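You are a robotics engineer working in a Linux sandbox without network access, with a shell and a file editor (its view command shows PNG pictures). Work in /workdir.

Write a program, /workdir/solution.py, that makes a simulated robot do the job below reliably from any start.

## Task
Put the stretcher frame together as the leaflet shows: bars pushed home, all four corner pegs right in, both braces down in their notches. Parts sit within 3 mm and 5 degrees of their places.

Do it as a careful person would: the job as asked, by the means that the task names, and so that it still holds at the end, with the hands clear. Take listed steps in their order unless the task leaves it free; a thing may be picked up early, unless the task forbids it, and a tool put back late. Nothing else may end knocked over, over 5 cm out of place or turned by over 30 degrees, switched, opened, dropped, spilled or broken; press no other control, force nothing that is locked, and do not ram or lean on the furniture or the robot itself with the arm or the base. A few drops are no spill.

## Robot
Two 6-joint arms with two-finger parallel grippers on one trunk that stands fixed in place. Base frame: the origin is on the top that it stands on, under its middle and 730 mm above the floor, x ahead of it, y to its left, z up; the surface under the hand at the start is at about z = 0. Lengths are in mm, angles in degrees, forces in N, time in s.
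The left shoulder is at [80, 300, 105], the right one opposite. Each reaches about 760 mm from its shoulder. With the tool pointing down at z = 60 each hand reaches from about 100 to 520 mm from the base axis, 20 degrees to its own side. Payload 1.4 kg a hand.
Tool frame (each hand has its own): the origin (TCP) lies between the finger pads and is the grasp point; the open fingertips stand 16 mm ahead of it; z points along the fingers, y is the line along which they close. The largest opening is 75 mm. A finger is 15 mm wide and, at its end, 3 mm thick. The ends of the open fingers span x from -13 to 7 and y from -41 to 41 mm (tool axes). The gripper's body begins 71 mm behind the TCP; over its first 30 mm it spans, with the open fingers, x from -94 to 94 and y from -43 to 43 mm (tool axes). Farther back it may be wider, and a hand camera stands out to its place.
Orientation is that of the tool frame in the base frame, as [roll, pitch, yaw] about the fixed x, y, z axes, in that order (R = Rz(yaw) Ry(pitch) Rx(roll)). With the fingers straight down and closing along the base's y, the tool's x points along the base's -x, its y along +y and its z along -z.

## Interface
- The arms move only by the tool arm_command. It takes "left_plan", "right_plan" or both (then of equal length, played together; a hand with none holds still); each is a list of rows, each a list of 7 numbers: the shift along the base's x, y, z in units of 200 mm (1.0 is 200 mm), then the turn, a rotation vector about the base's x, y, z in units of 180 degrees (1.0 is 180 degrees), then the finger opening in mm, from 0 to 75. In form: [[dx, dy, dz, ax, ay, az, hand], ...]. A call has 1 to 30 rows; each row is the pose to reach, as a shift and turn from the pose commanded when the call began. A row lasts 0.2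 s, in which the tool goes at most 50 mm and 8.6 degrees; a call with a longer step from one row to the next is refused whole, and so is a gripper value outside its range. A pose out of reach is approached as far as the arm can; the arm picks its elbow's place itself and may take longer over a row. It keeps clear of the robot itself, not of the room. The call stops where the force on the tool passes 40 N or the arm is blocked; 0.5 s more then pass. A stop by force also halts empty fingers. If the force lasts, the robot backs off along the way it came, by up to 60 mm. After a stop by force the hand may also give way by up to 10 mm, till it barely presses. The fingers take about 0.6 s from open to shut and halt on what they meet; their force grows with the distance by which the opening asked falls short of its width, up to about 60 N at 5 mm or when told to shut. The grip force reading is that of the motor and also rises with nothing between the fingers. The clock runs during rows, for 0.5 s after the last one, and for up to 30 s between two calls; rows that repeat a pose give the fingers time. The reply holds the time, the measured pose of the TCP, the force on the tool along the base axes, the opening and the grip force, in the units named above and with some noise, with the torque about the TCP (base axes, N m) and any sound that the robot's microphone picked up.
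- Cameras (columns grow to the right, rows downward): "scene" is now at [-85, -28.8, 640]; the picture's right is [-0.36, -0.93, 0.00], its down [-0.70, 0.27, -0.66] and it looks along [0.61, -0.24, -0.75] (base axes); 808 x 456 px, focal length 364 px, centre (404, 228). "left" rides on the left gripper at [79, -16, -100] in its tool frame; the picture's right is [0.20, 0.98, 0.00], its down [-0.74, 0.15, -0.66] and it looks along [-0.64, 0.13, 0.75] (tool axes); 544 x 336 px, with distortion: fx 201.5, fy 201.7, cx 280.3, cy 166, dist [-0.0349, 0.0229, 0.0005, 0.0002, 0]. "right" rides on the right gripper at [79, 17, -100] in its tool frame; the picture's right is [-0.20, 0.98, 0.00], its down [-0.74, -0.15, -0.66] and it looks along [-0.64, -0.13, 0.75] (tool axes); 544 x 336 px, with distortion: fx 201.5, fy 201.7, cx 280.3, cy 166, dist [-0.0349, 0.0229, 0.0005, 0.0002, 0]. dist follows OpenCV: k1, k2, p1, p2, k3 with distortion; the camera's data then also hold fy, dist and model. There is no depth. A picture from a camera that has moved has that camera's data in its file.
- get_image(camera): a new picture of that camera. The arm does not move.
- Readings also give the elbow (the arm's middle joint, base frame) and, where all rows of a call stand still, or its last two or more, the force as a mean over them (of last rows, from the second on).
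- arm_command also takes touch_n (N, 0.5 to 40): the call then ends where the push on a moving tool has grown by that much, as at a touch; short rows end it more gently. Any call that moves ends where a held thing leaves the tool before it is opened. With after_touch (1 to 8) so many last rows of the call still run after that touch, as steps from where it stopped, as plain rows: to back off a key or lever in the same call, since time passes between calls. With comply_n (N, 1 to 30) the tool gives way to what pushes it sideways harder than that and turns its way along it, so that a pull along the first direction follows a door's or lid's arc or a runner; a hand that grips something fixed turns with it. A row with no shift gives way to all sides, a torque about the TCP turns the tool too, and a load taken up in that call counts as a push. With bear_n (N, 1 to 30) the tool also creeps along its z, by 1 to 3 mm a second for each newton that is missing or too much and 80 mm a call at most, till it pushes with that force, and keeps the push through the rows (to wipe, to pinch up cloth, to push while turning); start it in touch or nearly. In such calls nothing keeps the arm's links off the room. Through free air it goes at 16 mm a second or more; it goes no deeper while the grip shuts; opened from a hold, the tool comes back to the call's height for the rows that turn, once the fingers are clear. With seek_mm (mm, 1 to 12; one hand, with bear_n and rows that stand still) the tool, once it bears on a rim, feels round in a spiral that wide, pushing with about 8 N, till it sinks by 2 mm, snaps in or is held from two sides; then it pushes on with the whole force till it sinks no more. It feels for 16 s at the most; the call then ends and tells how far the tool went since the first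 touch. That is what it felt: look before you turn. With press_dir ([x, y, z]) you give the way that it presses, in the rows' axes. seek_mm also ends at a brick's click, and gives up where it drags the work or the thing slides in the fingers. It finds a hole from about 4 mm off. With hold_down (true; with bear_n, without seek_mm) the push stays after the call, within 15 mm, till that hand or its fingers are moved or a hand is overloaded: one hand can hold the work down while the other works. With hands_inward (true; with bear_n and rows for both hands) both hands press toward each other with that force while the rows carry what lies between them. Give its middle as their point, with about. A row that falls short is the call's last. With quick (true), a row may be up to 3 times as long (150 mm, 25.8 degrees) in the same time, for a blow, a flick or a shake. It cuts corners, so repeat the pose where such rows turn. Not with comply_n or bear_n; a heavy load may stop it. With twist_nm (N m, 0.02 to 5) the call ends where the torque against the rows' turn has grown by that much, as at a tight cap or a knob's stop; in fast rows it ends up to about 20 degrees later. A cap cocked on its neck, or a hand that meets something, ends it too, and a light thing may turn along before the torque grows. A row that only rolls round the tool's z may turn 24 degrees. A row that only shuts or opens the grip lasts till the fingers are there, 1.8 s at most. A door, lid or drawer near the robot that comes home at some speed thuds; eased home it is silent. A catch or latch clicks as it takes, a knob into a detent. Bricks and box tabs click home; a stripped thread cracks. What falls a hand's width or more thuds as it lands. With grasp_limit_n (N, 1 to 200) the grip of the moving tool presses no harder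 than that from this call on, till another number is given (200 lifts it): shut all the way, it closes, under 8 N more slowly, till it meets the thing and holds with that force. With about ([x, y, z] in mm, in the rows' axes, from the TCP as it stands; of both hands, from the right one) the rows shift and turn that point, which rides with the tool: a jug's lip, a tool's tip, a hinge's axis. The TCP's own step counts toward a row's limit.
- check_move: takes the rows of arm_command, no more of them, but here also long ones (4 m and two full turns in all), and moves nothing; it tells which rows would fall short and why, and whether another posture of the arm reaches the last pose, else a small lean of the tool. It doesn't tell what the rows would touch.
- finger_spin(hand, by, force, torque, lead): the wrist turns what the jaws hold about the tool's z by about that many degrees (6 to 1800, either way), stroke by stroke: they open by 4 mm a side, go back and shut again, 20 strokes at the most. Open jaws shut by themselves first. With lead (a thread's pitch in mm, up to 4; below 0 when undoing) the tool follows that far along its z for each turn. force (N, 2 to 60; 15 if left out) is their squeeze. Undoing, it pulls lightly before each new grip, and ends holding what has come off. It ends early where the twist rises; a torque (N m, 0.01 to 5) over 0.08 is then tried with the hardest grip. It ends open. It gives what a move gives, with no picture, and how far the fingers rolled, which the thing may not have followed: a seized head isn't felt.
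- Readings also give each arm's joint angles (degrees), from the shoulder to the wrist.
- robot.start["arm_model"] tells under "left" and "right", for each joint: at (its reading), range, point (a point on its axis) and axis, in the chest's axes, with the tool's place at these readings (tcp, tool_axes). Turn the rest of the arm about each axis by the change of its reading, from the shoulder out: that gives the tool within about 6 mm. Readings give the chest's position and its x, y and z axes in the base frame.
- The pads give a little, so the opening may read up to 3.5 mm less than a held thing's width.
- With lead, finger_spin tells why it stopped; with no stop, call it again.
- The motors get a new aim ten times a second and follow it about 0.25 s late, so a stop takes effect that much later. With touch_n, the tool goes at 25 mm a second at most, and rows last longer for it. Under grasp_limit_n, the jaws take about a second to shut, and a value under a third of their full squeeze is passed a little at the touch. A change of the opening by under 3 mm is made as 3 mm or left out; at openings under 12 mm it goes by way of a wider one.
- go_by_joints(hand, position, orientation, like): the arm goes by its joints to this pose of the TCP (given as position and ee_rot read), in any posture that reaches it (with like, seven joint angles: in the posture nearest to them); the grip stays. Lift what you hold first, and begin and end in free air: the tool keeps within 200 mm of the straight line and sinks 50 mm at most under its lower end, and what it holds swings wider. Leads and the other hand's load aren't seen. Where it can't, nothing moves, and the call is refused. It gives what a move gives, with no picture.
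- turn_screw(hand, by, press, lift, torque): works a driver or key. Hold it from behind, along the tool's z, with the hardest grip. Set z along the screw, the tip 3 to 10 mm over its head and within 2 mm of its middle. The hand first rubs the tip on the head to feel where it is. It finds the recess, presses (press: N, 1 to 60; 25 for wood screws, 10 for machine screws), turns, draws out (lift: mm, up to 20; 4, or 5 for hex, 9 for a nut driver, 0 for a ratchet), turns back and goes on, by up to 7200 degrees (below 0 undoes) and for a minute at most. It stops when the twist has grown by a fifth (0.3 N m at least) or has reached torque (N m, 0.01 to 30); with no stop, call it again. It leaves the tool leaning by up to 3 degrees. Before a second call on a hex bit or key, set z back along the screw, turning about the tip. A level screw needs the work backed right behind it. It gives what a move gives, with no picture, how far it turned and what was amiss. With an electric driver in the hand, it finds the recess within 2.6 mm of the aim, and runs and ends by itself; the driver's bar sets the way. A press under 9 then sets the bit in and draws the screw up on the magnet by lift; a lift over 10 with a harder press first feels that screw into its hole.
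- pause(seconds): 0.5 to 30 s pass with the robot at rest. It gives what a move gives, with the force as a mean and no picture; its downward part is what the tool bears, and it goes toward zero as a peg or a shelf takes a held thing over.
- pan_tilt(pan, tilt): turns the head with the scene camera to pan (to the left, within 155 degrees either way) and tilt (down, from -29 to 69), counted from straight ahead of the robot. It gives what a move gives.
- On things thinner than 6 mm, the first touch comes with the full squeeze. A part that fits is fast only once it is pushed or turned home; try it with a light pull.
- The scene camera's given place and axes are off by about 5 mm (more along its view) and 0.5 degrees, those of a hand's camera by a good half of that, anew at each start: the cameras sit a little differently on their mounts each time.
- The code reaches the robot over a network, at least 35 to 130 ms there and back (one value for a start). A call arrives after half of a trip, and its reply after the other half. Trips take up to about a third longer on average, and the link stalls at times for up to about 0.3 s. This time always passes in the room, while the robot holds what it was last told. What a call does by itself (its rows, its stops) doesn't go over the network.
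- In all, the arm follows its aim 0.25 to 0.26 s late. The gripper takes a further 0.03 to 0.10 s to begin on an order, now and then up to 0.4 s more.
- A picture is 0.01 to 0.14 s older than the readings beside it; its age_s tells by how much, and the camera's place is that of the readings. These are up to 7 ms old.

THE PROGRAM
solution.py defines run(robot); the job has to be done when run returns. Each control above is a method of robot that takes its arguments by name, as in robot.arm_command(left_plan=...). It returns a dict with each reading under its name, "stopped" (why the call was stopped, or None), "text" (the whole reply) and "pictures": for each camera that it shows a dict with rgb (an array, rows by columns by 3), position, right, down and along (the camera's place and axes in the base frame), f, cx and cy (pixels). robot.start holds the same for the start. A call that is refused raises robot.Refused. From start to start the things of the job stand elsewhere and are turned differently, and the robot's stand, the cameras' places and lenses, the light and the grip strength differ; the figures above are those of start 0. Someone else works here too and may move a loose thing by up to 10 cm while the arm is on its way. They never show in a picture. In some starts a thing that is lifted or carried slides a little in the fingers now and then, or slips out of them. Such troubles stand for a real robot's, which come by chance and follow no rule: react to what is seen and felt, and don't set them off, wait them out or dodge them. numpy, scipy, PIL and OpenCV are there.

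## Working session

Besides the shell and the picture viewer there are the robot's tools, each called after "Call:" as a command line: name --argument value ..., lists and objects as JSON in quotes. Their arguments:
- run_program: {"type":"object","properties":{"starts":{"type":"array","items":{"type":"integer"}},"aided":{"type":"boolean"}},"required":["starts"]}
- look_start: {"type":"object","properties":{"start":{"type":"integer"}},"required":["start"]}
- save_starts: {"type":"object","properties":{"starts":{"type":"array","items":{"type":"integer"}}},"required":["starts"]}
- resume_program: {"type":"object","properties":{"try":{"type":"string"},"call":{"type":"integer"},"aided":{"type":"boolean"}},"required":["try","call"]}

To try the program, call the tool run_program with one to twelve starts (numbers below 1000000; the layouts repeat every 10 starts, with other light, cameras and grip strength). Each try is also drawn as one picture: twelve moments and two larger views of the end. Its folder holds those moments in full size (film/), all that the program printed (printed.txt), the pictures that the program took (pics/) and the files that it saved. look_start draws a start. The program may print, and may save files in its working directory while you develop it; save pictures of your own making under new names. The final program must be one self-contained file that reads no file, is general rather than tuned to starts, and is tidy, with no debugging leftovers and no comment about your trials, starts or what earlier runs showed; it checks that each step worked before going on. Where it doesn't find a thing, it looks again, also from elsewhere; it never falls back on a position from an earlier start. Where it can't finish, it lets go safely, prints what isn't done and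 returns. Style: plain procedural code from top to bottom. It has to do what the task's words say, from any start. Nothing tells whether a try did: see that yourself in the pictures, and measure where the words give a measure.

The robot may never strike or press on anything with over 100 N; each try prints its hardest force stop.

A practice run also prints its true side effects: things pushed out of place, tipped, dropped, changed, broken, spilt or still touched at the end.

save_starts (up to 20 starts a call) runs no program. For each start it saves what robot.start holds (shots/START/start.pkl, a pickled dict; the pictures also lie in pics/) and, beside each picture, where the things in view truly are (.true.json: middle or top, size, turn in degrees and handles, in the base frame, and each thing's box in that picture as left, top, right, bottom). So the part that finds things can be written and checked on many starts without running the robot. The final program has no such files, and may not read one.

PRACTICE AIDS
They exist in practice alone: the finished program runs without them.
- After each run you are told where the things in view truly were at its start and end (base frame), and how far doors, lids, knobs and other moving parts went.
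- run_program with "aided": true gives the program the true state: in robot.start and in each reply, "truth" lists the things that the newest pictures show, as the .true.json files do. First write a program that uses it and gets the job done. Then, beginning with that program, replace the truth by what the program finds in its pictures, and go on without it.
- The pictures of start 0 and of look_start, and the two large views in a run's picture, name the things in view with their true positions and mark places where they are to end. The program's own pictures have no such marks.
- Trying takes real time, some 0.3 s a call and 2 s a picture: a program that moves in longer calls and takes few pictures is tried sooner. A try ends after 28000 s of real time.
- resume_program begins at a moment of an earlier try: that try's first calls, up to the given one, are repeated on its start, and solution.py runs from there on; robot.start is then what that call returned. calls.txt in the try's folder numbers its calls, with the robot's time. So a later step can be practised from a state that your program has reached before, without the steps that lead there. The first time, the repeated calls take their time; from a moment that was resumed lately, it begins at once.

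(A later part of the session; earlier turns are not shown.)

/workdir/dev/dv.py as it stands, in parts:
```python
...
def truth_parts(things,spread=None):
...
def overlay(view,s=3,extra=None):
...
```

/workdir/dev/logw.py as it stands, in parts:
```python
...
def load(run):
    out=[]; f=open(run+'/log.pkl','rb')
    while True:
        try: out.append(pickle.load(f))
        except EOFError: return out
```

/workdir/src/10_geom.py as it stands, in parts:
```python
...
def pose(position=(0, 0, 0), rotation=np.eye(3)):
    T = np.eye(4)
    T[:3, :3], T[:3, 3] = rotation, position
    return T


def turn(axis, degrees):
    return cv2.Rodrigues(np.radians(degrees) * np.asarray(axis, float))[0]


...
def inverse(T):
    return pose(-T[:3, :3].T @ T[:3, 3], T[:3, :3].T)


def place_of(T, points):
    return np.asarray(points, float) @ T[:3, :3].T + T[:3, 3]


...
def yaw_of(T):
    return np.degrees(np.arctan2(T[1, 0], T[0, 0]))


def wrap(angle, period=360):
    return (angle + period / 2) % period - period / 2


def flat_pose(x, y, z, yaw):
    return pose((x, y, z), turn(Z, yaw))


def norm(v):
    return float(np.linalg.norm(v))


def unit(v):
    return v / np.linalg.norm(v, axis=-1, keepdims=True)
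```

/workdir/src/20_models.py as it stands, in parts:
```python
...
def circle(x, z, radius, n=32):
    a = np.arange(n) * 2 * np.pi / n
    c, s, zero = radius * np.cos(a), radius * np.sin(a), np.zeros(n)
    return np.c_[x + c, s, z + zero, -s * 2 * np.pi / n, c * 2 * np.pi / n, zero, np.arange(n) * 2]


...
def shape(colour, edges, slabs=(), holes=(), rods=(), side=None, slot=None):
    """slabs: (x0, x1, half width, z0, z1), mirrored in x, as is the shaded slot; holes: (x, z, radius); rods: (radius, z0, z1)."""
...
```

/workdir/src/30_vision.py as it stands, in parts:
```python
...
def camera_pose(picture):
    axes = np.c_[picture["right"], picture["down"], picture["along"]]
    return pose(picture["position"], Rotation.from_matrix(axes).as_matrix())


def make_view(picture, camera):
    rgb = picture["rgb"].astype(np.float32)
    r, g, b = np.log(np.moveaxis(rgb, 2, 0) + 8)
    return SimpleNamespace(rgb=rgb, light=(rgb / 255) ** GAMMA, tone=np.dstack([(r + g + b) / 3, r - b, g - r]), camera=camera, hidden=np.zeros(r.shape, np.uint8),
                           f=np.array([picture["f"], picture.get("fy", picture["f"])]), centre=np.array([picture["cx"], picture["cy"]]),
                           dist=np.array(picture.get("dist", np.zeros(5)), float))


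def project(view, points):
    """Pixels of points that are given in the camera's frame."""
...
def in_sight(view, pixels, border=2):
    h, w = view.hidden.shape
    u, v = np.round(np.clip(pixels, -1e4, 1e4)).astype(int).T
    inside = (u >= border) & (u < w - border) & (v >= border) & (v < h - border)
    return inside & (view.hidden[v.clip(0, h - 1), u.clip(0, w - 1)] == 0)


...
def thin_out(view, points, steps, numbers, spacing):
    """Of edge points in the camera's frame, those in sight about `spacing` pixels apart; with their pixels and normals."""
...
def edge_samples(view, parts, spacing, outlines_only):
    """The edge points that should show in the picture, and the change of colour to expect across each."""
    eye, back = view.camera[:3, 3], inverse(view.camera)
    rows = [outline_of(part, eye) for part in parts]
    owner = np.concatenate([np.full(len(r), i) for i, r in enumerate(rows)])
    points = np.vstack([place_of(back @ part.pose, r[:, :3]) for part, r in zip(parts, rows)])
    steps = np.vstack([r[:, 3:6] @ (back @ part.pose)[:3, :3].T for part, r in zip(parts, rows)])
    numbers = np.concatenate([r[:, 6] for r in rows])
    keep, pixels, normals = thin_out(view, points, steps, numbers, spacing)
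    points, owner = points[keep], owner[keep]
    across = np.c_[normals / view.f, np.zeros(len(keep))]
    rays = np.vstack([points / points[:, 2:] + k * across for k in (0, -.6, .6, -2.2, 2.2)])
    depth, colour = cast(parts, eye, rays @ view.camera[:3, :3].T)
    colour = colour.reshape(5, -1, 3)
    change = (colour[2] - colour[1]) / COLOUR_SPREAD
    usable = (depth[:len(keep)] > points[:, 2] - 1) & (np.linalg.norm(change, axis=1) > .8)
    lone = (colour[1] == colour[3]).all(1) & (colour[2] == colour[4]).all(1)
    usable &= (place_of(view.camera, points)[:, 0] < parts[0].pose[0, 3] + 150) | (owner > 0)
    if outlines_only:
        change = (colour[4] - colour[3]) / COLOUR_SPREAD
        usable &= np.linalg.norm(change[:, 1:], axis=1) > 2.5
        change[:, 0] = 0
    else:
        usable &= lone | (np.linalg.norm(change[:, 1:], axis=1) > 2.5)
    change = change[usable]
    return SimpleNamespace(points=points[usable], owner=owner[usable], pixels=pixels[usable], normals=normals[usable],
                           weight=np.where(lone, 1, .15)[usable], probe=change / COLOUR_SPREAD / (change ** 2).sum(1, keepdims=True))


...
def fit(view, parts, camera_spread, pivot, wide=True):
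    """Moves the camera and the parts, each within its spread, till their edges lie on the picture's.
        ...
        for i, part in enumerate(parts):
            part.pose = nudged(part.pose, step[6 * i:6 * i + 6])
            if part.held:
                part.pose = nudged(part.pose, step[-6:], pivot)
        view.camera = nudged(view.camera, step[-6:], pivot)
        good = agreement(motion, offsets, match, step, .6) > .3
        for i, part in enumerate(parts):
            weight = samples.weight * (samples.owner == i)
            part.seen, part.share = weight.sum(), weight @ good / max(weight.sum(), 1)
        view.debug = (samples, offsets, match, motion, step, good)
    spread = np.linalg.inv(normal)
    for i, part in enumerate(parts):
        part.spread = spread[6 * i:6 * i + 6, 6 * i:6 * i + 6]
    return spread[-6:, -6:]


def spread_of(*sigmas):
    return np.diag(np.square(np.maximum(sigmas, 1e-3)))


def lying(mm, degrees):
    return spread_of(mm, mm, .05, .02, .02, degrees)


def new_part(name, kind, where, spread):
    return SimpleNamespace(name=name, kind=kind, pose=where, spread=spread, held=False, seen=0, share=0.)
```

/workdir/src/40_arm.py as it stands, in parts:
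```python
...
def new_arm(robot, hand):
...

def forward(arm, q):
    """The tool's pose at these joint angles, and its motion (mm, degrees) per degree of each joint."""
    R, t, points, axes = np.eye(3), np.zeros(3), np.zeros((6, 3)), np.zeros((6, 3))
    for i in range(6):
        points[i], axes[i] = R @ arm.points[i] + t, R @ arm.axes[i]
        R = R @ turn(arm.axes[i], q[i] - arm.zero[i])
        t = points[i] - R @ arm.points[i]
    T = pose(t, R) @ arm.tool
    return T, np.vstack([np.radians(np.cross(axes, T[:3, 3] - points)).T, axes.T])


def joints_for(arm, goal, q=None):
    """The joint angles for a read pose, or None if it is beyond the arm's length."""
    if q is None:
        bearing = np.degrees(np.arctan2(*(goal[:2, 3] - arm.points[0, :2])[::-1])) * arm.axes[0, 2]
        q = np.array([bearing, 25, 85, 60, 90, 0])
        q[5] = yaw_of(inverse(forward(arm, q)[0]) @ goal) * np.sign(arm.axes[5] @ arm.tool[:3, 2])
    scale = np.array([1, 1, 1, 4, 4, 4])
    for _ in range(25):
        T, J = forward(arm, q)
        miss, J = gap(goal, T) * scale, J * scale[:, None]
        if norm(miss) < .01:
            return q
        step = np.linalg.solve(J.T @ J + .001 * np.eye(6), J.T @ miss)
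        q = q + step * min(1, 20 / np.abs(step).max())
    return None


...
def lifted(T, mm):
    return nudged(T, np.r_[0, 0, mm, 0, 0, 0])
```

Call:
run_program --starts '[1]' --aided true

```text
start 1: the program ran to its end; ended at 181 s after 119 calls; force stops 0; side effects: none; picture: runs/011_start1/film.png
truly, at the start (base frame, mm): long stretcher bar middle [251.0, -314.0, 23.0], turned 89.0 degrees; long stretcher bar middle [369.0, -691.0, 23.0], turned 180.0 degrees; short stretcher bar middle [382.0, -542.0, 23.0], turned 87.0 degrees; short stretcher bar middle [371.0, -91.0, 23.0], turned 91.0 degrees; short cross brace middle [371.0, -616.0, 18.0], turned 179.0 degrees; long cross brace middle [382.0, -16.0, 18.0], turned 179.0 degrees; corner peg middle [469.0, 67.0, 32.0], turned 89.0 degrees; corner peg middle [419.0, 68.0, 32.0], turned 89.0 degrees; corner peg middle [369.0, 69.0, 32.0], turned 89.0 degrees; corner peg middle [319.0, 70.0, 32.0], turned 89.0 degrees; work board middle [376.0, -316.0, 6.0], turned 89.0 degrees; peg holder middle [394.0, 68.0, 24.0], turned 89.0 degrees
truly, at the end (base frame, mm): long stretcher bar middle [247.0, -315.0, 23.0], turned 91.0 degrees; long stretcher bar middle [369.0, -691.0, 23.0], turned 180.0 degrees; short stretcher bar middle [382.0, -542.0, 23.0], turned 87.0 degrees; short stretcher bar middle [347.0, -184.0, 23.0], turned 90.0 degrees; short cross brace middle [371.0, -616.0, 18.0], turned 179.0 degrees; long cross brace middle [382.0, -16.0, 18.0], turned 179.0 degrees; corner peg middle [469.0, 67.0, 32.0], turned 89.0 degrees; corner peg middle [419.0, 68.0, 32.0], turned 89.0 degrees; corner peg middle [369.0, 69.0, 32.0], turned 89.0 degrees; corner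 peg middle [319.0, 70.0, 32.0], turned 89.0 degrees; work board middle [376.0, -316.0, 6.0], turned 89.0 degrees; peg holder middle [394.0, 68.0, 24.0], turned 89.0 degrees
2  0.2  0.6  0.2] A:81/0.8 S1:40/1.0 S2:90/0.9 lb:150/1.0 holder:20/1.0
   rel [  8.3 -14.3  -0.   -0.1  -0.1   0.2] A [ 250.7 -301.3   12.    90.2] F [8.6 1.  1.5] [ 0.7 -1.2  0.6 -0.5  0.5  1.1] []
go [ 351.4 -169.    40.2] [-0.8  0.1  1.   0.1 -0.   0.1] -> [-0.8  0.1  1.   0.1 -0.   0.1] 0
  [97] look r [ 0.1  0.1 -0.3 -0.1 -0.   0. ] A:91/0.9 S1:37/1.0 S2:151/0.8 lb:161/1.0 holder:25/0.9
   rel [ 5.2 -1.8  0.  -0.1 -0.2  0.9] A [ 249.  -309.6   12.    89.2] F [7.9 2.  1.3] [ 0.5 -1.5  1.  -0.7  0.4  0.8] []
go [ 349.1 -179.1   40.1] [-1.2 -1.5  1.1 -0.2  0.3 -0.1] -> [-1.2 -1.5  1.1 -0.2  0.3 -0.1] 0
  [99] look r [-0.4  2.   0.3 -0.1  0.   0.2] S1:46/1.0 S2:74/0.9 lb:151/1.0 holder:18/0.9
   rel [ 2.7 -3.6  0.  -0.1 -0.2  0.5] A [ 249.8 -310.    12.    89.7] F [ 6.3  3.4 -0.8] [-0.7 -1.4  0.8 -0.3 -0.6 -0.9] []
go [ 346.8 -178.6   40.1] [-0.2 -0.5  0.8 -0.1 -0.2  0. ] -> [-0.2 -0.5  0.8 -0.1 -0.2  0. ] 0
  [101] look r [ 0.8  0.9 -0.5 -0.  -0.4 -0. ] A:113/1.0 S1:46/1.0 S2:72/0.9 lb:148/1.0 holder:17/0.9
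   rel [ 1.   0.1  0.1 -0.1 -0.3  0.6] A [ 249.5 -313.6   12.    89.5] F [7.3 3.9 0.5] [-0.5 -1.6  1.   0.8 -0.5 -0.9] []
go [ 344.9 -182.5   40. ] [-1.   0.3  1.   0.2 -0.1  0.1] -> [-1.   0.3  1.   0.2 -0.1  0.1] 0
  [103] look r [ 0.4  1.5 -0.4  0.2 -0.1 -0. ] A:120/1.0 S1:48/1.0 S2:99/1.0 lb:141/1.0 holder:13/1.0
   rel [ 0.6  2.1  0.1 -0.1 -0.4 -0.1] A [ 248.8 -316.8   12.    89.8] F [ 7.9  3.4 -0.2] [-0.5 -1.6  1.1  0.8  0.5 -1. ] []
go [ 340.6 -185.2   39.9] [-3.1 -1.8  0.3 -0.2  0.5  0.3] -> [-3.1 -1.8  0.3 -0.2  0.5  0.3] 0
  [105] look r [-0.9 -0.2  0.1 -0.3  0.1 -0.1] A:126/1.0 S1:52/1.0 S2:99/1.0 lb:137/1.0 holder:14/1.0
   rel [ 0.8  4.7  0.1 -0.1 -0.4 -1. ] A [ 246.8 -322.    12.1   90.6] F [7.3 3.9 1.6] [-0.6 -1.5  1.2 -0.3 -0.6 -1.3] []
go [ 342.8 -184.1   79.6] [ 0.2  0.2 -0.1  0.3  0.2 -0.6] -> [-0.5  0.2  0.1 -0.  -0.2 -0.1] 5
  [112] look r [-0.4 -0.8  0.5  0.  -0.3  0.1] A:151/1.0 B:30/0.8 S1:82/1.0 S2:106/1.0 sb:23/1.0 lb:174/1.0 holder:49/1.0
   rel [ 0.8 -2.1  0.3 -0.1 -0.5 -1.1] A [ 246.5 -316.9   12.1   90.9] F [-4.1 -0.1 -1.4] [-0.4  0.8 -0.9  0.7 -0.5 -0.6] []
go [ 270. -190.   70.] [-0.4  0.4 -1.9 -0.   0.1 -0.1] -> [ 0.8 -0.6  0.9 -0.7  0.3  0.1] 5
  [119] look r [-1.5 -1.6  1.  -0.1  0.2  0.4] board:14/1.0 A:266/0.9 B:52/0.9 S1:116/1.0 S2:53/1.0 sb:44/1.0 lb:168/1.0 p0:35/0.6 p1:14/1.0 holder:65/1.0
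   rel [ 1.1 -1.9  0.3 -0.1 -0.5 -1.2] A [ 246.4 -317.    12.    90.9] F [4.8 1.1 0.2] [-0.3 -1.   0.5 -0.5 -0.5  0.7] []
```

```bash
cd /workdir && grep -a rel runs/011_start1/printed.txt | cut -c1-100; ls runs/011_start1/ov
```

```text
   rel [46.2  0.2 35.5  0.1 -0.4 -0.2] A [ 251.1 -314.7   12.1   88.9] F [6.1 2.3 0.8] [ 0.3 -1.7  0
   rel [45.6  2.2  4.7 -0.4 -0.9  0. ] A [ 250.9 -314.7   12.1   88.8] F [ 6.3  1.7 -1.6] [ 0.4 -1.9
   rel [41.2  3.9  0.2  0.5 -0.6  0.1] A [ 251.1 -314.8   12.1   88.8] F [ 4.9  1.5 -1.1] [-0.4 -1.5
   rel [39.   1.   0.7  0.3 -0.1  0.1] A [ 251.3 -315.3   12.1   89. ] F [7.  2.9 0.6] [-0.3 -1.3  0
   rel [35.7 -0.5  0.2  0.2 -0.4 -0.3] A [ 251.3 -315.8   12.1   89.1] F [8.2 1.1 0.6] [ 0.6 -1.4  1
   rel [30.2 -1.4  0.3 -0.2 -0.3 -0.7] A [ 249.8 -316.    12.1   89.6] F [8.2 0.2 0.2] [ 0.5 -1.2  0
   rel [30.3 -1.9  0.3 -0.1 -0.2 -0.8] A [ 249.6 -316.    12.    89.6] F [-5.8 -2.6 -1.4] [ 0.2  0.9
   rel [30.4 -2.   0.3 -0.1 -0.2 -0.7] A [ 249.6 -316.    12.    89.6] F [-8.  -1.7 -1.9] [-0.4  1.1
   rel [30.8 -2.4  0.2 -0.1 -0.2 -0.6] A [ 249.6 -316.    12.    89.6] F [5.6 2.8 0.3] [-0.3 -1.3  0
   rel [23.8 -1.8  0.2 -0.1 -0.2 -0.4] A [ 249.6 -316.    12.    89.6] F [8.6 1.7 0.5] [ 0.5 -1.6  1
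   rel [18.8 -0.7  0.2 -0.1 -0.2 -0.2] A [ 249.6 -316.    12.    89.6] F [5.8 0.8 0. ] [ 0.4 -1.4  0
   rel [14.6 -7.4  0.1 -0.1 -0.2 -0.2] A [ 250.4 -310.2   12.    90. ] F [ 7.7  1.3 -0.3] [ 0.4 -1.5
   rel [ 10.2 -12.4   0.1  -0.1  -0.1   0.2] A [ 250.6 -303.4   12.    90. ] F [8.1 2.  0.1] [ 0.5 -
   rel [  8.3 -14.3  -0.   -0.1  -0.1   0.2] A [ 250.7 -301.3   12.    90.2] F [8.6 1.  1.5] [ 0.7 -
   rel [ 5.2 -1.8  0.  -0.1 -0.2  0.9] A [ 249.  -309.6   12.    89.2] F [7.9 2.  1.3] [ 0.5 -1.5  1
   rel [ 2.7 -3.6  0.  -0.1 -0.2  0.5] A [ 249.8 -310.    12.    89.7] F [ 6.3  3.4 -0.8] [-0.7 -1.4
   rel [ 1.   0.1  0.1 -0.1 -0.3  0.6] A [ 249.5 -313.6   12.    89.5] F [7.3 3.9 0.5] [-0.5 -1.6  1
   rel [ 0.6  2.1  0.1 -0.1 -0.4 -0.1] A [ 248.8 -316.8   12.    89.8] F [ 7.9  3.4 -0.2] [-0.5 -1.6
   rel [ 0.8  4.7  0.1 -0.1 -0.4 -1. ] A [ 246.8 -322.    12.1   90.6] F [7.3 3.9 1.6] [-0.6 -1.5  1
   rel [ 0.8 -2.1  0.3 -0.1 -0.5 -1.1] A [ 246.5 -316.9   12.1   90.9] F [-4.1 -0.1 -1.4] [-0.4  0.8
   rel [ 1.1 -1.9  0.3 -0.1 -0.5 -1.2] A [ 246.4 -317.    12.    90.9] F [4.8 1.1 0.2] [-0.3 -1.   0
0008.jpg
0015.jpg
0022.jpg
0029.jpg
0031.jpg
0036.jpg
0043.jpg
0050.jpg
0057.jpg
0059.jpg
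0061.jpg
0063.jpg
0071.jpg
0078.jpg
0085.jpg
0087.jpg
0089.jpg
0091.jpg
0093.jpg
0095.jpg
0097.jpg
0099.jpg
0101.jpg
0103.jpg
0105.jpg
0112.jpg
0119.jpg
```

```bash
cd /workdir && cat dev/logw.py dev/t6.py | head -70; python3 - <<'E'
import pickle
s=pickle.load(open('/workdir/shots/0/start.pkl','rb'))
print(s.keys()); print(s['arm_model']['right'])
E
ls shots/0
```

```text
import pickle
class Log:
    def __init__(s, robot):
        s.r=robot; s.start=robot.start; s.Refused=robot.Refused; s.f=open('log.pkl','wb'); s.n=0
        pickle.dump(('start',{},robot.start),s.f); s.f.flush()
    def __getattr__(s,name):
        def call(**kw):
            r=getattr(s.r,name)(**kw); s.n+=1
            pickle.dump((name,kw,r),s.f); s.f.flush()
            return r
        return call
def load(run):
    out=[]; f=open(run+'/log.pkl','rb')
    while True:
        try: out.append(pickle.load(f))
        except EOFError: return out
exec(open('/workdir/dev/dv.py').read())
def tool(r,h): return pose(r[h+'_position'],Rotation.from_euler('xyz',r[h+'_ee_rot'],degrees=True).as_matrix())
groups=[]
for i in range(20):
    s=pickle.load(open(f'shots/{i}/start.pkl','rb'))
    for h in ('left','right'):
        if i not in (4,18): groups.append((inverse(tool(s,h))@camera_pose(s['pictures'][h]),[(s['pictures'][h],75.)]))
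for run in ('runs/007_start4','runs/007_start18'):
    L=load(run); G={h:(inverse(tool(L[0][2],h))@camera_pose(L[0][2]['pictures'][h]),[]) for h in ('left','right')}
    for n,kw,r in L[1:20]:
        if n!='get_image': last=r; continue
        h=kw['camera']
        if last[h+'_opening']>10: G[h][1].append((r['pictures'][h],last[h+'_opening']))
    groups+=list(G.values())
free=[(0,1),(1,1),(1,2),(2,1),(2,2),(4,0),(5,0),(4,2),'x',(5,1),(4,1),(3,1),(0,0),(1,0)]
def setp(F,k,e):
    if k=='x': F[:4,0]+=e
    else:
        F[k]+=e
        if k==(2,2): F[3,2]+=e
FINGER[:]+=np.random.default_rng(0).uniform(-.05,.05,FINGER.shape)*(FINGER!=0)
for it in range(9):
    H=np.eye(len(free))*.5;g=np.zeros(len(free));sh=[];ms=[]
    for m0,pics in groups:
        m=fit_mount(pics[-1][0],m0,pics[-1][1])[0]; ms.append(gap(m,m0))
        JJ=[];rr=[];ww=[]
        for pic,op in pics:
            v=make_view(pic,m); S=finger_samples(v,op); off,match=edge_candidates(v,S,3,1)
            J=[]
            for k in free:
                setp(FINGER,k,1e-3); S2=finger_samples(v,op); setp(FINGER,k,-1e-3)
                J.append(((S2.pixels-S.pixels)*S.normals).sum(1)/1e-3 if len(S2.pixels)==len(S.pixels) else np.nan*off[:,0])
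            J=np.c_[np.array(J).T,-pixel_motion(v,S,m[:3,3])]
            if np.isnan(J).any() or np.abs(J).max()>100: continue
            JJ.append(J);rr.append(off[:,0]);ww.append(match[:,0]/(1+off[:,0]**2)); sh.append(np.median(np.abs(off[:,0])))
        if not JJ: continue
        J=np.vstack(JJ);r=np.concatenate(rr);w=np.concatenate(ww); n=len(free)
        N=J.T@(J*w[:,None]); b=J.T@(w*r); P=np.linalg.inv(spread_of(2,2,2,.3,.3,.3)); N[n:,n:]+=P; b[n:]-=P@gap(m,m0)
        K=N[:n,n:]@np.linalg.inv(N[n:,n:]); H+=N[:n,:n]-K@N[n:,:n]; g+=b[:n]-K@b[n:]
    d=np.linalg.solve(H,g)
    for k,e in zip(free,d): setp(FINGER,k,e)
    print(d,np.mean(sh),len(sh),np.mean(ms,0),np.std(ms,0))
print(FINGER)
for m0,pics in groups[-4:]:
    for pic,op in pics:
        m,s=fit_mount(pic,m0,op); print(op,gap(m,m0),round(s,2))
ims=[]
for m0,pics in groups[-2:]:
    m,s=fit_mount(pics[0][0],m0,pics[0][1])
    for pic,op in (pics[0],pics[-2]):
        v=make_view(pic,m); S=finger_samples(v,op); hide_gripper(v,m,op); v.rgb=255*(v.rgb/255)**.6; im=overlay(v,2)
        for p in S.pixels: cv2.circle(im,tuple(np.round(((p+.5)*2-.5)*8).astype(int)),6,(0,255,0),-1,cv2.LINE_AA,3)
        ims.append(im[200:,180:980])
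cv2.imwrite('tmp/m0.png',np.vstack([np.hstack(ims[:2]),np.hstack(ims[2:])]))
dict_keys(['stopped', 'text', 'time', 'left_position', 'left_ee_rot', 'left_ft_force', 'left_moment', 'left_opening', 'left_grip_force', 'left_joint angles', 'left_elbow', 'right_position', 'right_ee_rot', 'right_ft_force', 'right_moment', 'right_opening', 'right_grip_force', 'right_joint angles', 'right_elbow', 'chest position', 'chest axes', 'head pan, tilt', 'pictures', 'arm_model'])
{'at': [-62.45, 22.41, 0.0, 79.84, 77.68, 90.37, -61.23], 'range': [[-148.0, 173.0], [-88.0, 118.0], [0.0, 0.0], [2.0, 175.0], [-88.0, 88.0], [2.0, 178.0], [-118.0, 118.0]], 'point': [[60.0, -300.0, -40.9], [69.3, -317.7, 0.0], [69.3, -317.7, 0.0], [115.8, -406.9, 244.1], [232.4, -630.5, 250.8], [250.7, -665.6, 176.8], [232.3, -630.8, 141.5]], 'axis': [[0.0, 0.0, 1.0], [0.8866, 0.4624, 0.0], [0.0, 0.0, 0.0], [0.8866, 0.4624, 0.0], [0.8866, 0.4624, 0.0], [-0.4624, 0.8866, -0.0013], [-0.0051, -0.0041, -1.0]], 'slides': [False, False, False, False, False, False, False], 'tcp': [187.6, -630.4, 10.7], 'tool_axes': [[-0.9998, 0.0214, 0.005], [0.0214, 0.9998, -0.0042], [-0.0051, -0.0041, -1.0]]}
pics
start.pkl
```

View /workdir/start0/pics/000_scene.png

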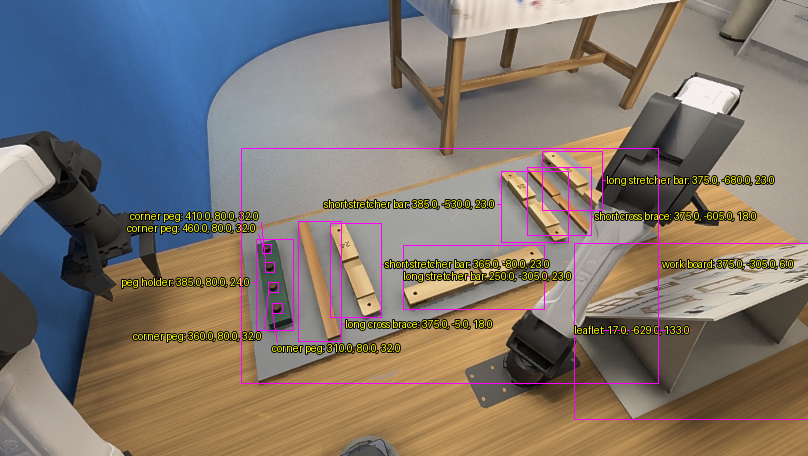

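```bash
cd /workdir && python3 - <<'E'
s=open('src/40_arm.py').read()
old=s[s.index("def forward(arm, q):"):s.index("def joints_for(arm, goal")]
new='''def links(arm, q):
    """The tool's pose at these joint angles, and each joint's place and axis."""
    R, t, points, axes = np.eye(3), np.zeros(3), np.zeros((6, 3)), np.zeros((6, 3))
    for i in range(6):
        points[i], axes[i] = R @ arm.points[i] + t, R @ arm.axes[i]
        R = R @ turn(arm.axes[i], q[i] - arm.zero[i])
        t = points[i] - R @ arm.points[i]
    return pose(t, R) @ arm.tool, points, axes


def forward(arm, q):
    """The tool's pose at these joint angles, and its motion (mm, degrees) per degree of each joint."""
    T, points, axes = links(arm, q)
    return T, np.vstack([np.radians(np.cross(axes, T[:3, 3] - points)).T, axes.T])


'''
s=s.replace(old,new)
open('src/40_arm.py','w').write(s)
s=open('src/30_vision.py').read()
s=s.replace('''    numbers = np.concatenate([r[:, 6] for r in rows])
    keep, pixels, normals = thin_out(view, points, steps, numbers, spacing)
    points, owner = points[keep], owner[keep]
''','''    rows = np.vstack(rows)
    keep, pixels, normals = thin_out(view, points, steps, rows[:, 6], spacing)
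    points, owner, crosswise = points[keep], owner[keep], np.abs(unit(rows[keep, 3:6])[:, 0]) < .8
''')
s=s.replace('''normals=normals[usable],
                           weight''','''normals=normals[usable],
                           crosswise=crosswise[usable], weight''')
s=s.replace('''            part.seen, part.share = weight.sum(), weight @ good / max(weight.sum(), 1)
''','''            across = weight * samples.crosswise
            part.seen, part.share = weight.sum(), min(weight @ good / max(weight.sum(), 1), (across @ good + 4) / (across.sum() + 4))
''')
open('src/30_vision.py','w').write(s)
E
cat > src/45_search.py <<'E'


# ---------------------------------------------------------------- searching pictures for the board and the parts

BOARD_TOP = 12.
SIZES = {"board": (880, 350, 0), "long bar": (300, 36, 20), "short bar": (240, 36, 20), "long brace": (299, 24, 10),
         "short brace": (238, 24, 10), "holder": (200, 40, 22)}


def scene_view(robot, arms, camera=None):
    """A new picture of the head's camera, with the pixels that the arms cover marked."""
    picture = robot.get_image(camera="scene")["pictures"]["scene"]
    view = make_view(picture, camera_pose(picture) if camera is None else camera)
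    for arm in arms:
        tool, points, _ = links(arm, arm.q)
        chain = np.vstack([points[0] * (1, 1, 0), points[1:], place_of(tool, [(-30, 0, -85), (70, 0, -115), (-10, 0, -70), (0, 0, -15)])])
        for centre in place_of(inverse(view.camera), np.linspace(chain[:-1], chain[1:], 12).reshape(-1, 3)):
            if centre[2] > 60:
                cv2.circle(view.hidden, project(view, centre[None])[0].astype(int).tolist(), int(56 * view.f[0] * norm(centre) / centre[2] ** 2), 1, -1)
    return view


def ground_grid(origin, half_x, half_y, cell):
    """Points of the plane z = 0 of a pose, as rows by columns by 3."""
    x, y = np.meshgrid(np.arange(-half_x, half_x + 1, cell), np.arange(-half_y, half_y + 1, cell))
    return place_of(origin, np.dstack([x, y, 0 * x]))


def tones_at(view, points):
    """The colours that the picture shows at a grid of points; not a number where they are out of sight."""
    local = place_of(inverse(view.camera), points.reshape(-1, 3))
    pixels = project(view, local)
    tone = cv2.remap(view.tone, pixels.reshape(*points.shape[:2], 2).astype(np.float32), None, cv2.INTER_LINEAR)
    tone[~(in_sight(view, pixels) & (local[:, 2] > 30)).reshape(points.shape[:2])] = np.nan
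    return tone


def covers(part, points, margin=0):
    """Which points lie over or under the part."""
    local = np.abs(place_of(inverse(part.pose), points))
    length, width = SIZES.get(part.kind, (15, 15))[:2]
    return (local[..., 0] < length / 2 + margin) & (local[..., 1] < width / 2 + margin)


def best_rectangle(evidence, grid, length, width, rim):
    """The score and flat pose of the rectangle that holds the most evidence and has the least in a rim about it."""
    cell = norm(grid[0, 1] - grid[0, 0])
    middle = (np.array(evidence.shape[::-1]) - 1) / 2
    side = int(2 * norm(middle)) + 1
    size = lambda margin: tuple(int((mm + 2 * margin) / cell / 2) * 2 + 1 for mm in (length, width))
    total = lambda image, margin: cv2.boxFilter(image, -1, size(margin), normalize=False, borderType=cv2.BORDER_CONSTANT)
    best = (-np.inf, None, 0)
    for angle in np.arange(0, 180, 1.5):
        warp = cv2.getRotationMatrix2D(tuple(middle), angle, 1)
        warp[:, 2] += side / 2 - middle
        turned = cv2.warpAffine(evidence.astype(np.float32), warp, (side, side))
        _, score, _, at = cv2.minMaxLoc(1.5 * total(turned, 0) - .5 * total(turned, rim))
        if score > best[0]:
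            best = (score, cv2.invertAffineTransform(warp) @ (*at, 1), angle)
    score, (column, row), angle = best
    across, down = grid[0, 1] - grid[0, 0], grid[1, 0] - grid[0, 0]
    return score * cell ** 2, flat_pose(*(grid[0, 0] + column * across + row * down), angle + np.degrees(np.arctan2(across[1], across[0])))


def find_board(view):
    """The grey board on the wooden table, or None."""
    grid = ground_grid(pose((400, 0, BOARD_TOP)), 360, 960, 6)
    warmth = tones_at(view, grid)[..., 1]
    if np.isfinite(warmth).mean() < .1:
        return None
    evidence = np.nan_to_num(np.clip((np.nanpercentile(warmth[:, :70], 75) - .33 - warmth) / .12, -1, 1))
    _, where = best_rectangle(evidence, grid, 880, 350, 50)
    board = new_part("board", "board", flat_pose(*where[:2, 3], 0, wrap(yaw_of(where) - 90, 180) + 90), lying(12, 1.5))
    fit(view, [board], spread_of(.01, .01, 4, .3, .3, .01), view.camera[:3, 3])
    return board if board.seen > 60 and board.share > .5 else None


def evidence_of(kind, views, board, grid):
    """For each point of the grid: up to 1 where a part of this kind shows over it, down to -1 where none does."""
    total, on_board = np.zeros(grid.shape[:2]), covers(board, grid, -4)
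    for view in views:
        low, high = (tones_at(view, grid + z * Z) for z in (2, SIZES[kind][2] - 1))
        ground = low[on_board & np.isfinite(low[..., 0])]
        if len(ground) < 500:
            continue
        grey = np.median(ground[ground[:, 1] < np.percentile(ground[:, 1], 70)], axis=0)
        channel, step = (2, .14) if kind == "holder" else (1, .2)
        total += np.nan_to_num(np.clip((np.minimum(low, high)[..., channel] - grey[channel] - step) / step * 1.7, -1, 1))
    return np.clip(total, -1, 1) * (on_board | (kind == "holder"))


def search(views, board, known, kinds):
    """Rough poses of parts of these kinds, as (kind, pose, share of it that shows), apart from the parts that are known."""
    grid = ground_grid(lifted(board.pose, BOARD_TOP), 480, 210, 3)
    evidence = {kind: evidence_of(kind, views, board, grid) for kind in kinds}
    free, kinds, found = np.ones(grid.shape[:2]), list(kinds), []
    for part in known:
        free[covers(part, grid, 3) & (part.kind != "peg")] = 0
    best = {kind: (np.inf, None) for kind in kinds}
    while kinds:
        fresh = set()
        while (kind := max(kinds, key=lambda k: best[k][0])) not in fresh:
            best[kind] = best_rectangle(evidence[kind] * free, grid, *SIZES[kind][:2], 6)
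            fresh.add(kind)
        inside = covers(SimpleNamespace(kind=kind, pose=best[kind][1]), grid)
        found.append((kind, best[kind][1], (evidence[kind] * free)[inside].mean()))
        free[cv2.dilate(inside.astype(np.uint8), np.ones((3, 3))) > 0] = 0
        kinds.remove(kind)
    return found
E
cat > dev/t11.py <<'E'
from dv import *
import time
ims=[]
for i in map(int,sys.argv[1:]):
    s=pickle.load(open(f'/workdir/shots/{i}/start.pkl','rb'))
    tr=json.load(open(glob.glob(f'/workdir/shots/{i}/pics/*scene.true.json')[0])); tr=tr['things'] if isinstance(tr,dict) else tr
    TP=truth_parts(tr)
    R=SimpleNamespace(start=s,get_image=lambda camera:s)
    arms=[new_arm(R,h) for h in ('left','right')]
    t=time.time(); v=scene_view(R,arms); b=find_board(v)
    if b is None: print(i,'no board'); continue
    F=search([v],b,[],['long bar']*2+['short bar']*2+['long brace','short brace','holder']); t=time.time()-t
    P=[b]+[new_part(k,k,T,lying(5,1.5)) for k,T,_ in F]
    fit(v,P,spread_of(.01,.01,4,.3,.3,.01),v.camera[:3,3],False)
    out=[]
    for p,f in zip(P,[(0,b.pose,1)]+F):
        q=min((q for q in TP if q.kind==p.kind),key=lambda q:norm(q.pose[:2,3]-p.pose[:2,3]))
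        d=p.pose[:2,3]-q.pose[:2,3]
        if p is b: d0=d*0+d
        out.append('%s(%.0f,%.0f,%.1f|%.1f %.1f %.0f)'%(p.kind[0]+p.kind[-1],*(d-(d0 if p is not b else 0)),wrap(yaw_of(p.pose)-yaw_of(q.pose),180),f[2],p.share,norm((f[1]-p.pose)[:2,3])))
    print(i,'%.1fs'%t,' '.join(out))
    ims.append(overlay(v,1))
cv2.imwrite('/workdir/tmp/m.png',np.vstack([np.hstack(ims[k:k+2]) for k in range(0,min(len(ims)//2*2,6),2)]))
E
cd dev && python3 t11.py $(seq 0 19)
```

```text
0 no board
1 no board
2 no board
3 no board
4 no board
5 no board
6 no board
7 no board
8 no board
9 no board
10 no board
11 no board
12 no board
13 no board
14 no board
15 no board
16 no board
17 no board
18 no board
19 no boardTraceback (most recent call last):
  File "/workdir/dev/t11.py", line 23, in <module>
    cv2.imwrite('/workdir/tmp/m.png',np.vstack([np.hstack(ims[k:k+2]) for k in range(0,min(len(ims)//2*2,6),2)]))
                                     ~~~~~~~~~^^^^^^^^^^^^^^^^^^^^^^^^^^^^^^^^^^^^^^^^^^^^^^^^^^^^^^^^^^^^^^^^^^
    return _nx.concatenate(arrs, 0, dtype=dtype, casting=casting)
           ~~~~~~~~~~~~~~~^^^^^^^^^^^^^^^^^^^^^^^^^^^^^^^^^^^^^^^
ValueError: need at least one array to concatenate
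```

View /workdir/tmp/m.png

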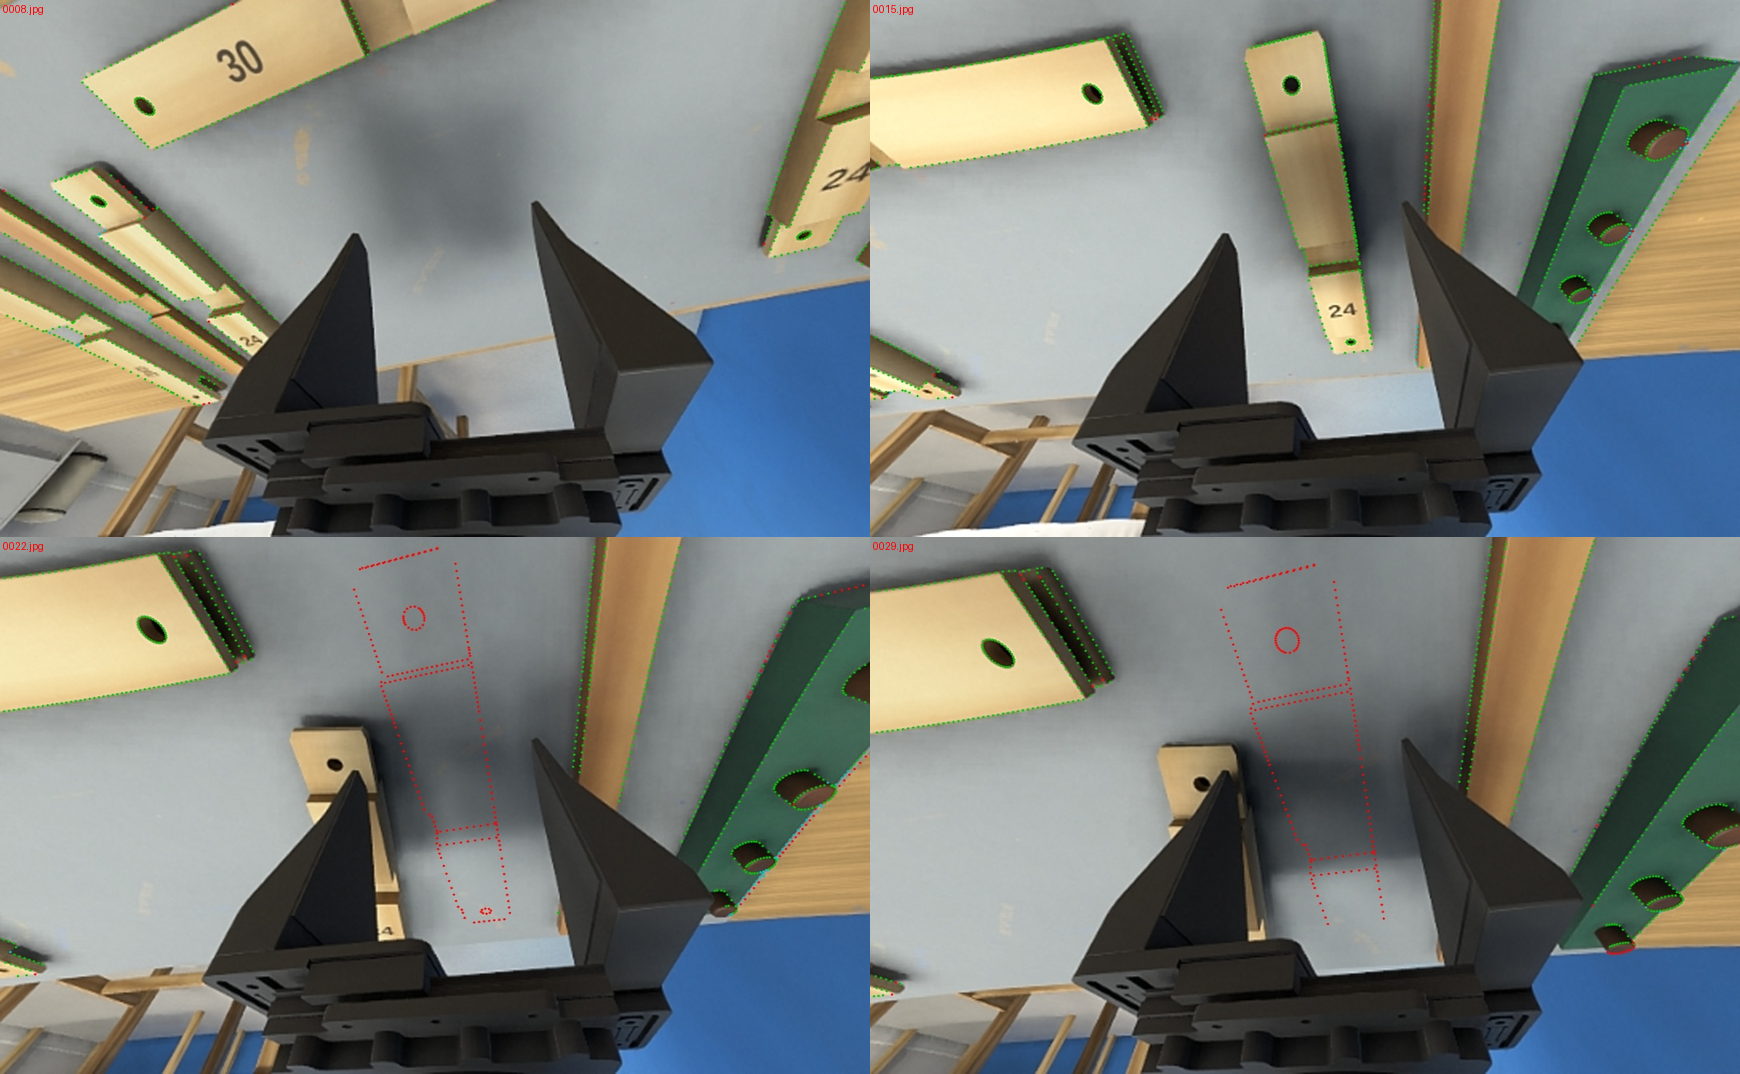

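```bash
cd /workdir/dev && cat > t12.py <<'E'
from dv import *
ims=[]
for i in (0,4):
    s=pickle.load(open(f'/workdir/shots/{i}/start.pkl','rb'))
    R=SimpleNamespace(start=s,get_image=lambda camera:s)
    arms=[new_arm(R,h) for h in ('left','right')]
    view=scene_view(R,arms)
    grid = ground_grid(pose((400, 0, BOARD_TOP)), 360, 960, 6)
    warmth = tones_at(view, grid)[..., 1]
    print(np.isfinite(warmth).mean(),np.nanpercentile(warmth[:, :70], (10,25,50,75,90)))
    evidence = np.nan_to_num(np.clip((np.nanpercentile(warmth[:, :70], 75) - .33 - warmth) / .12, -1, 1))
    sc, where = best_rectangle(evidence, grid, 880, 350, 50); print(sc,where[:3,3],yaw_of(where))
    board = new_part("board", "board", flat_pose(*where[:2, 3], 0, wrap(yaw_of(where) - 90, 180) + 90), lying(12, 1.5))
    fit(view, [board], spread_of(.01, .01, 4, .3, .3, .01), view.camera[:3, 3]); print(board.seen,board.share)
    e=cv2.resize(((evidence+1)*127).astype(np.uint8),(172,456))
    ims.append(np.hstack([overlay(view,1),np.dstack([e]*3)]))
cv2.imwrite('/workdir/tmp/m.png',np.vstack(ims))
E
python3 t12.py
```

```text
0.539326999819778 [0.02 0.03 0.4  0.67 0.69]
222084.087890625 [ 586. -312.   12.] 90.0
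231.0 0.1774891774891775
0.502149790170181 [0.07 0.12 0.69 0.74 0.77]
175538.021484375 [614.45 -28.46  12.  ] 63.0
220.0 0.09090909090909091
```

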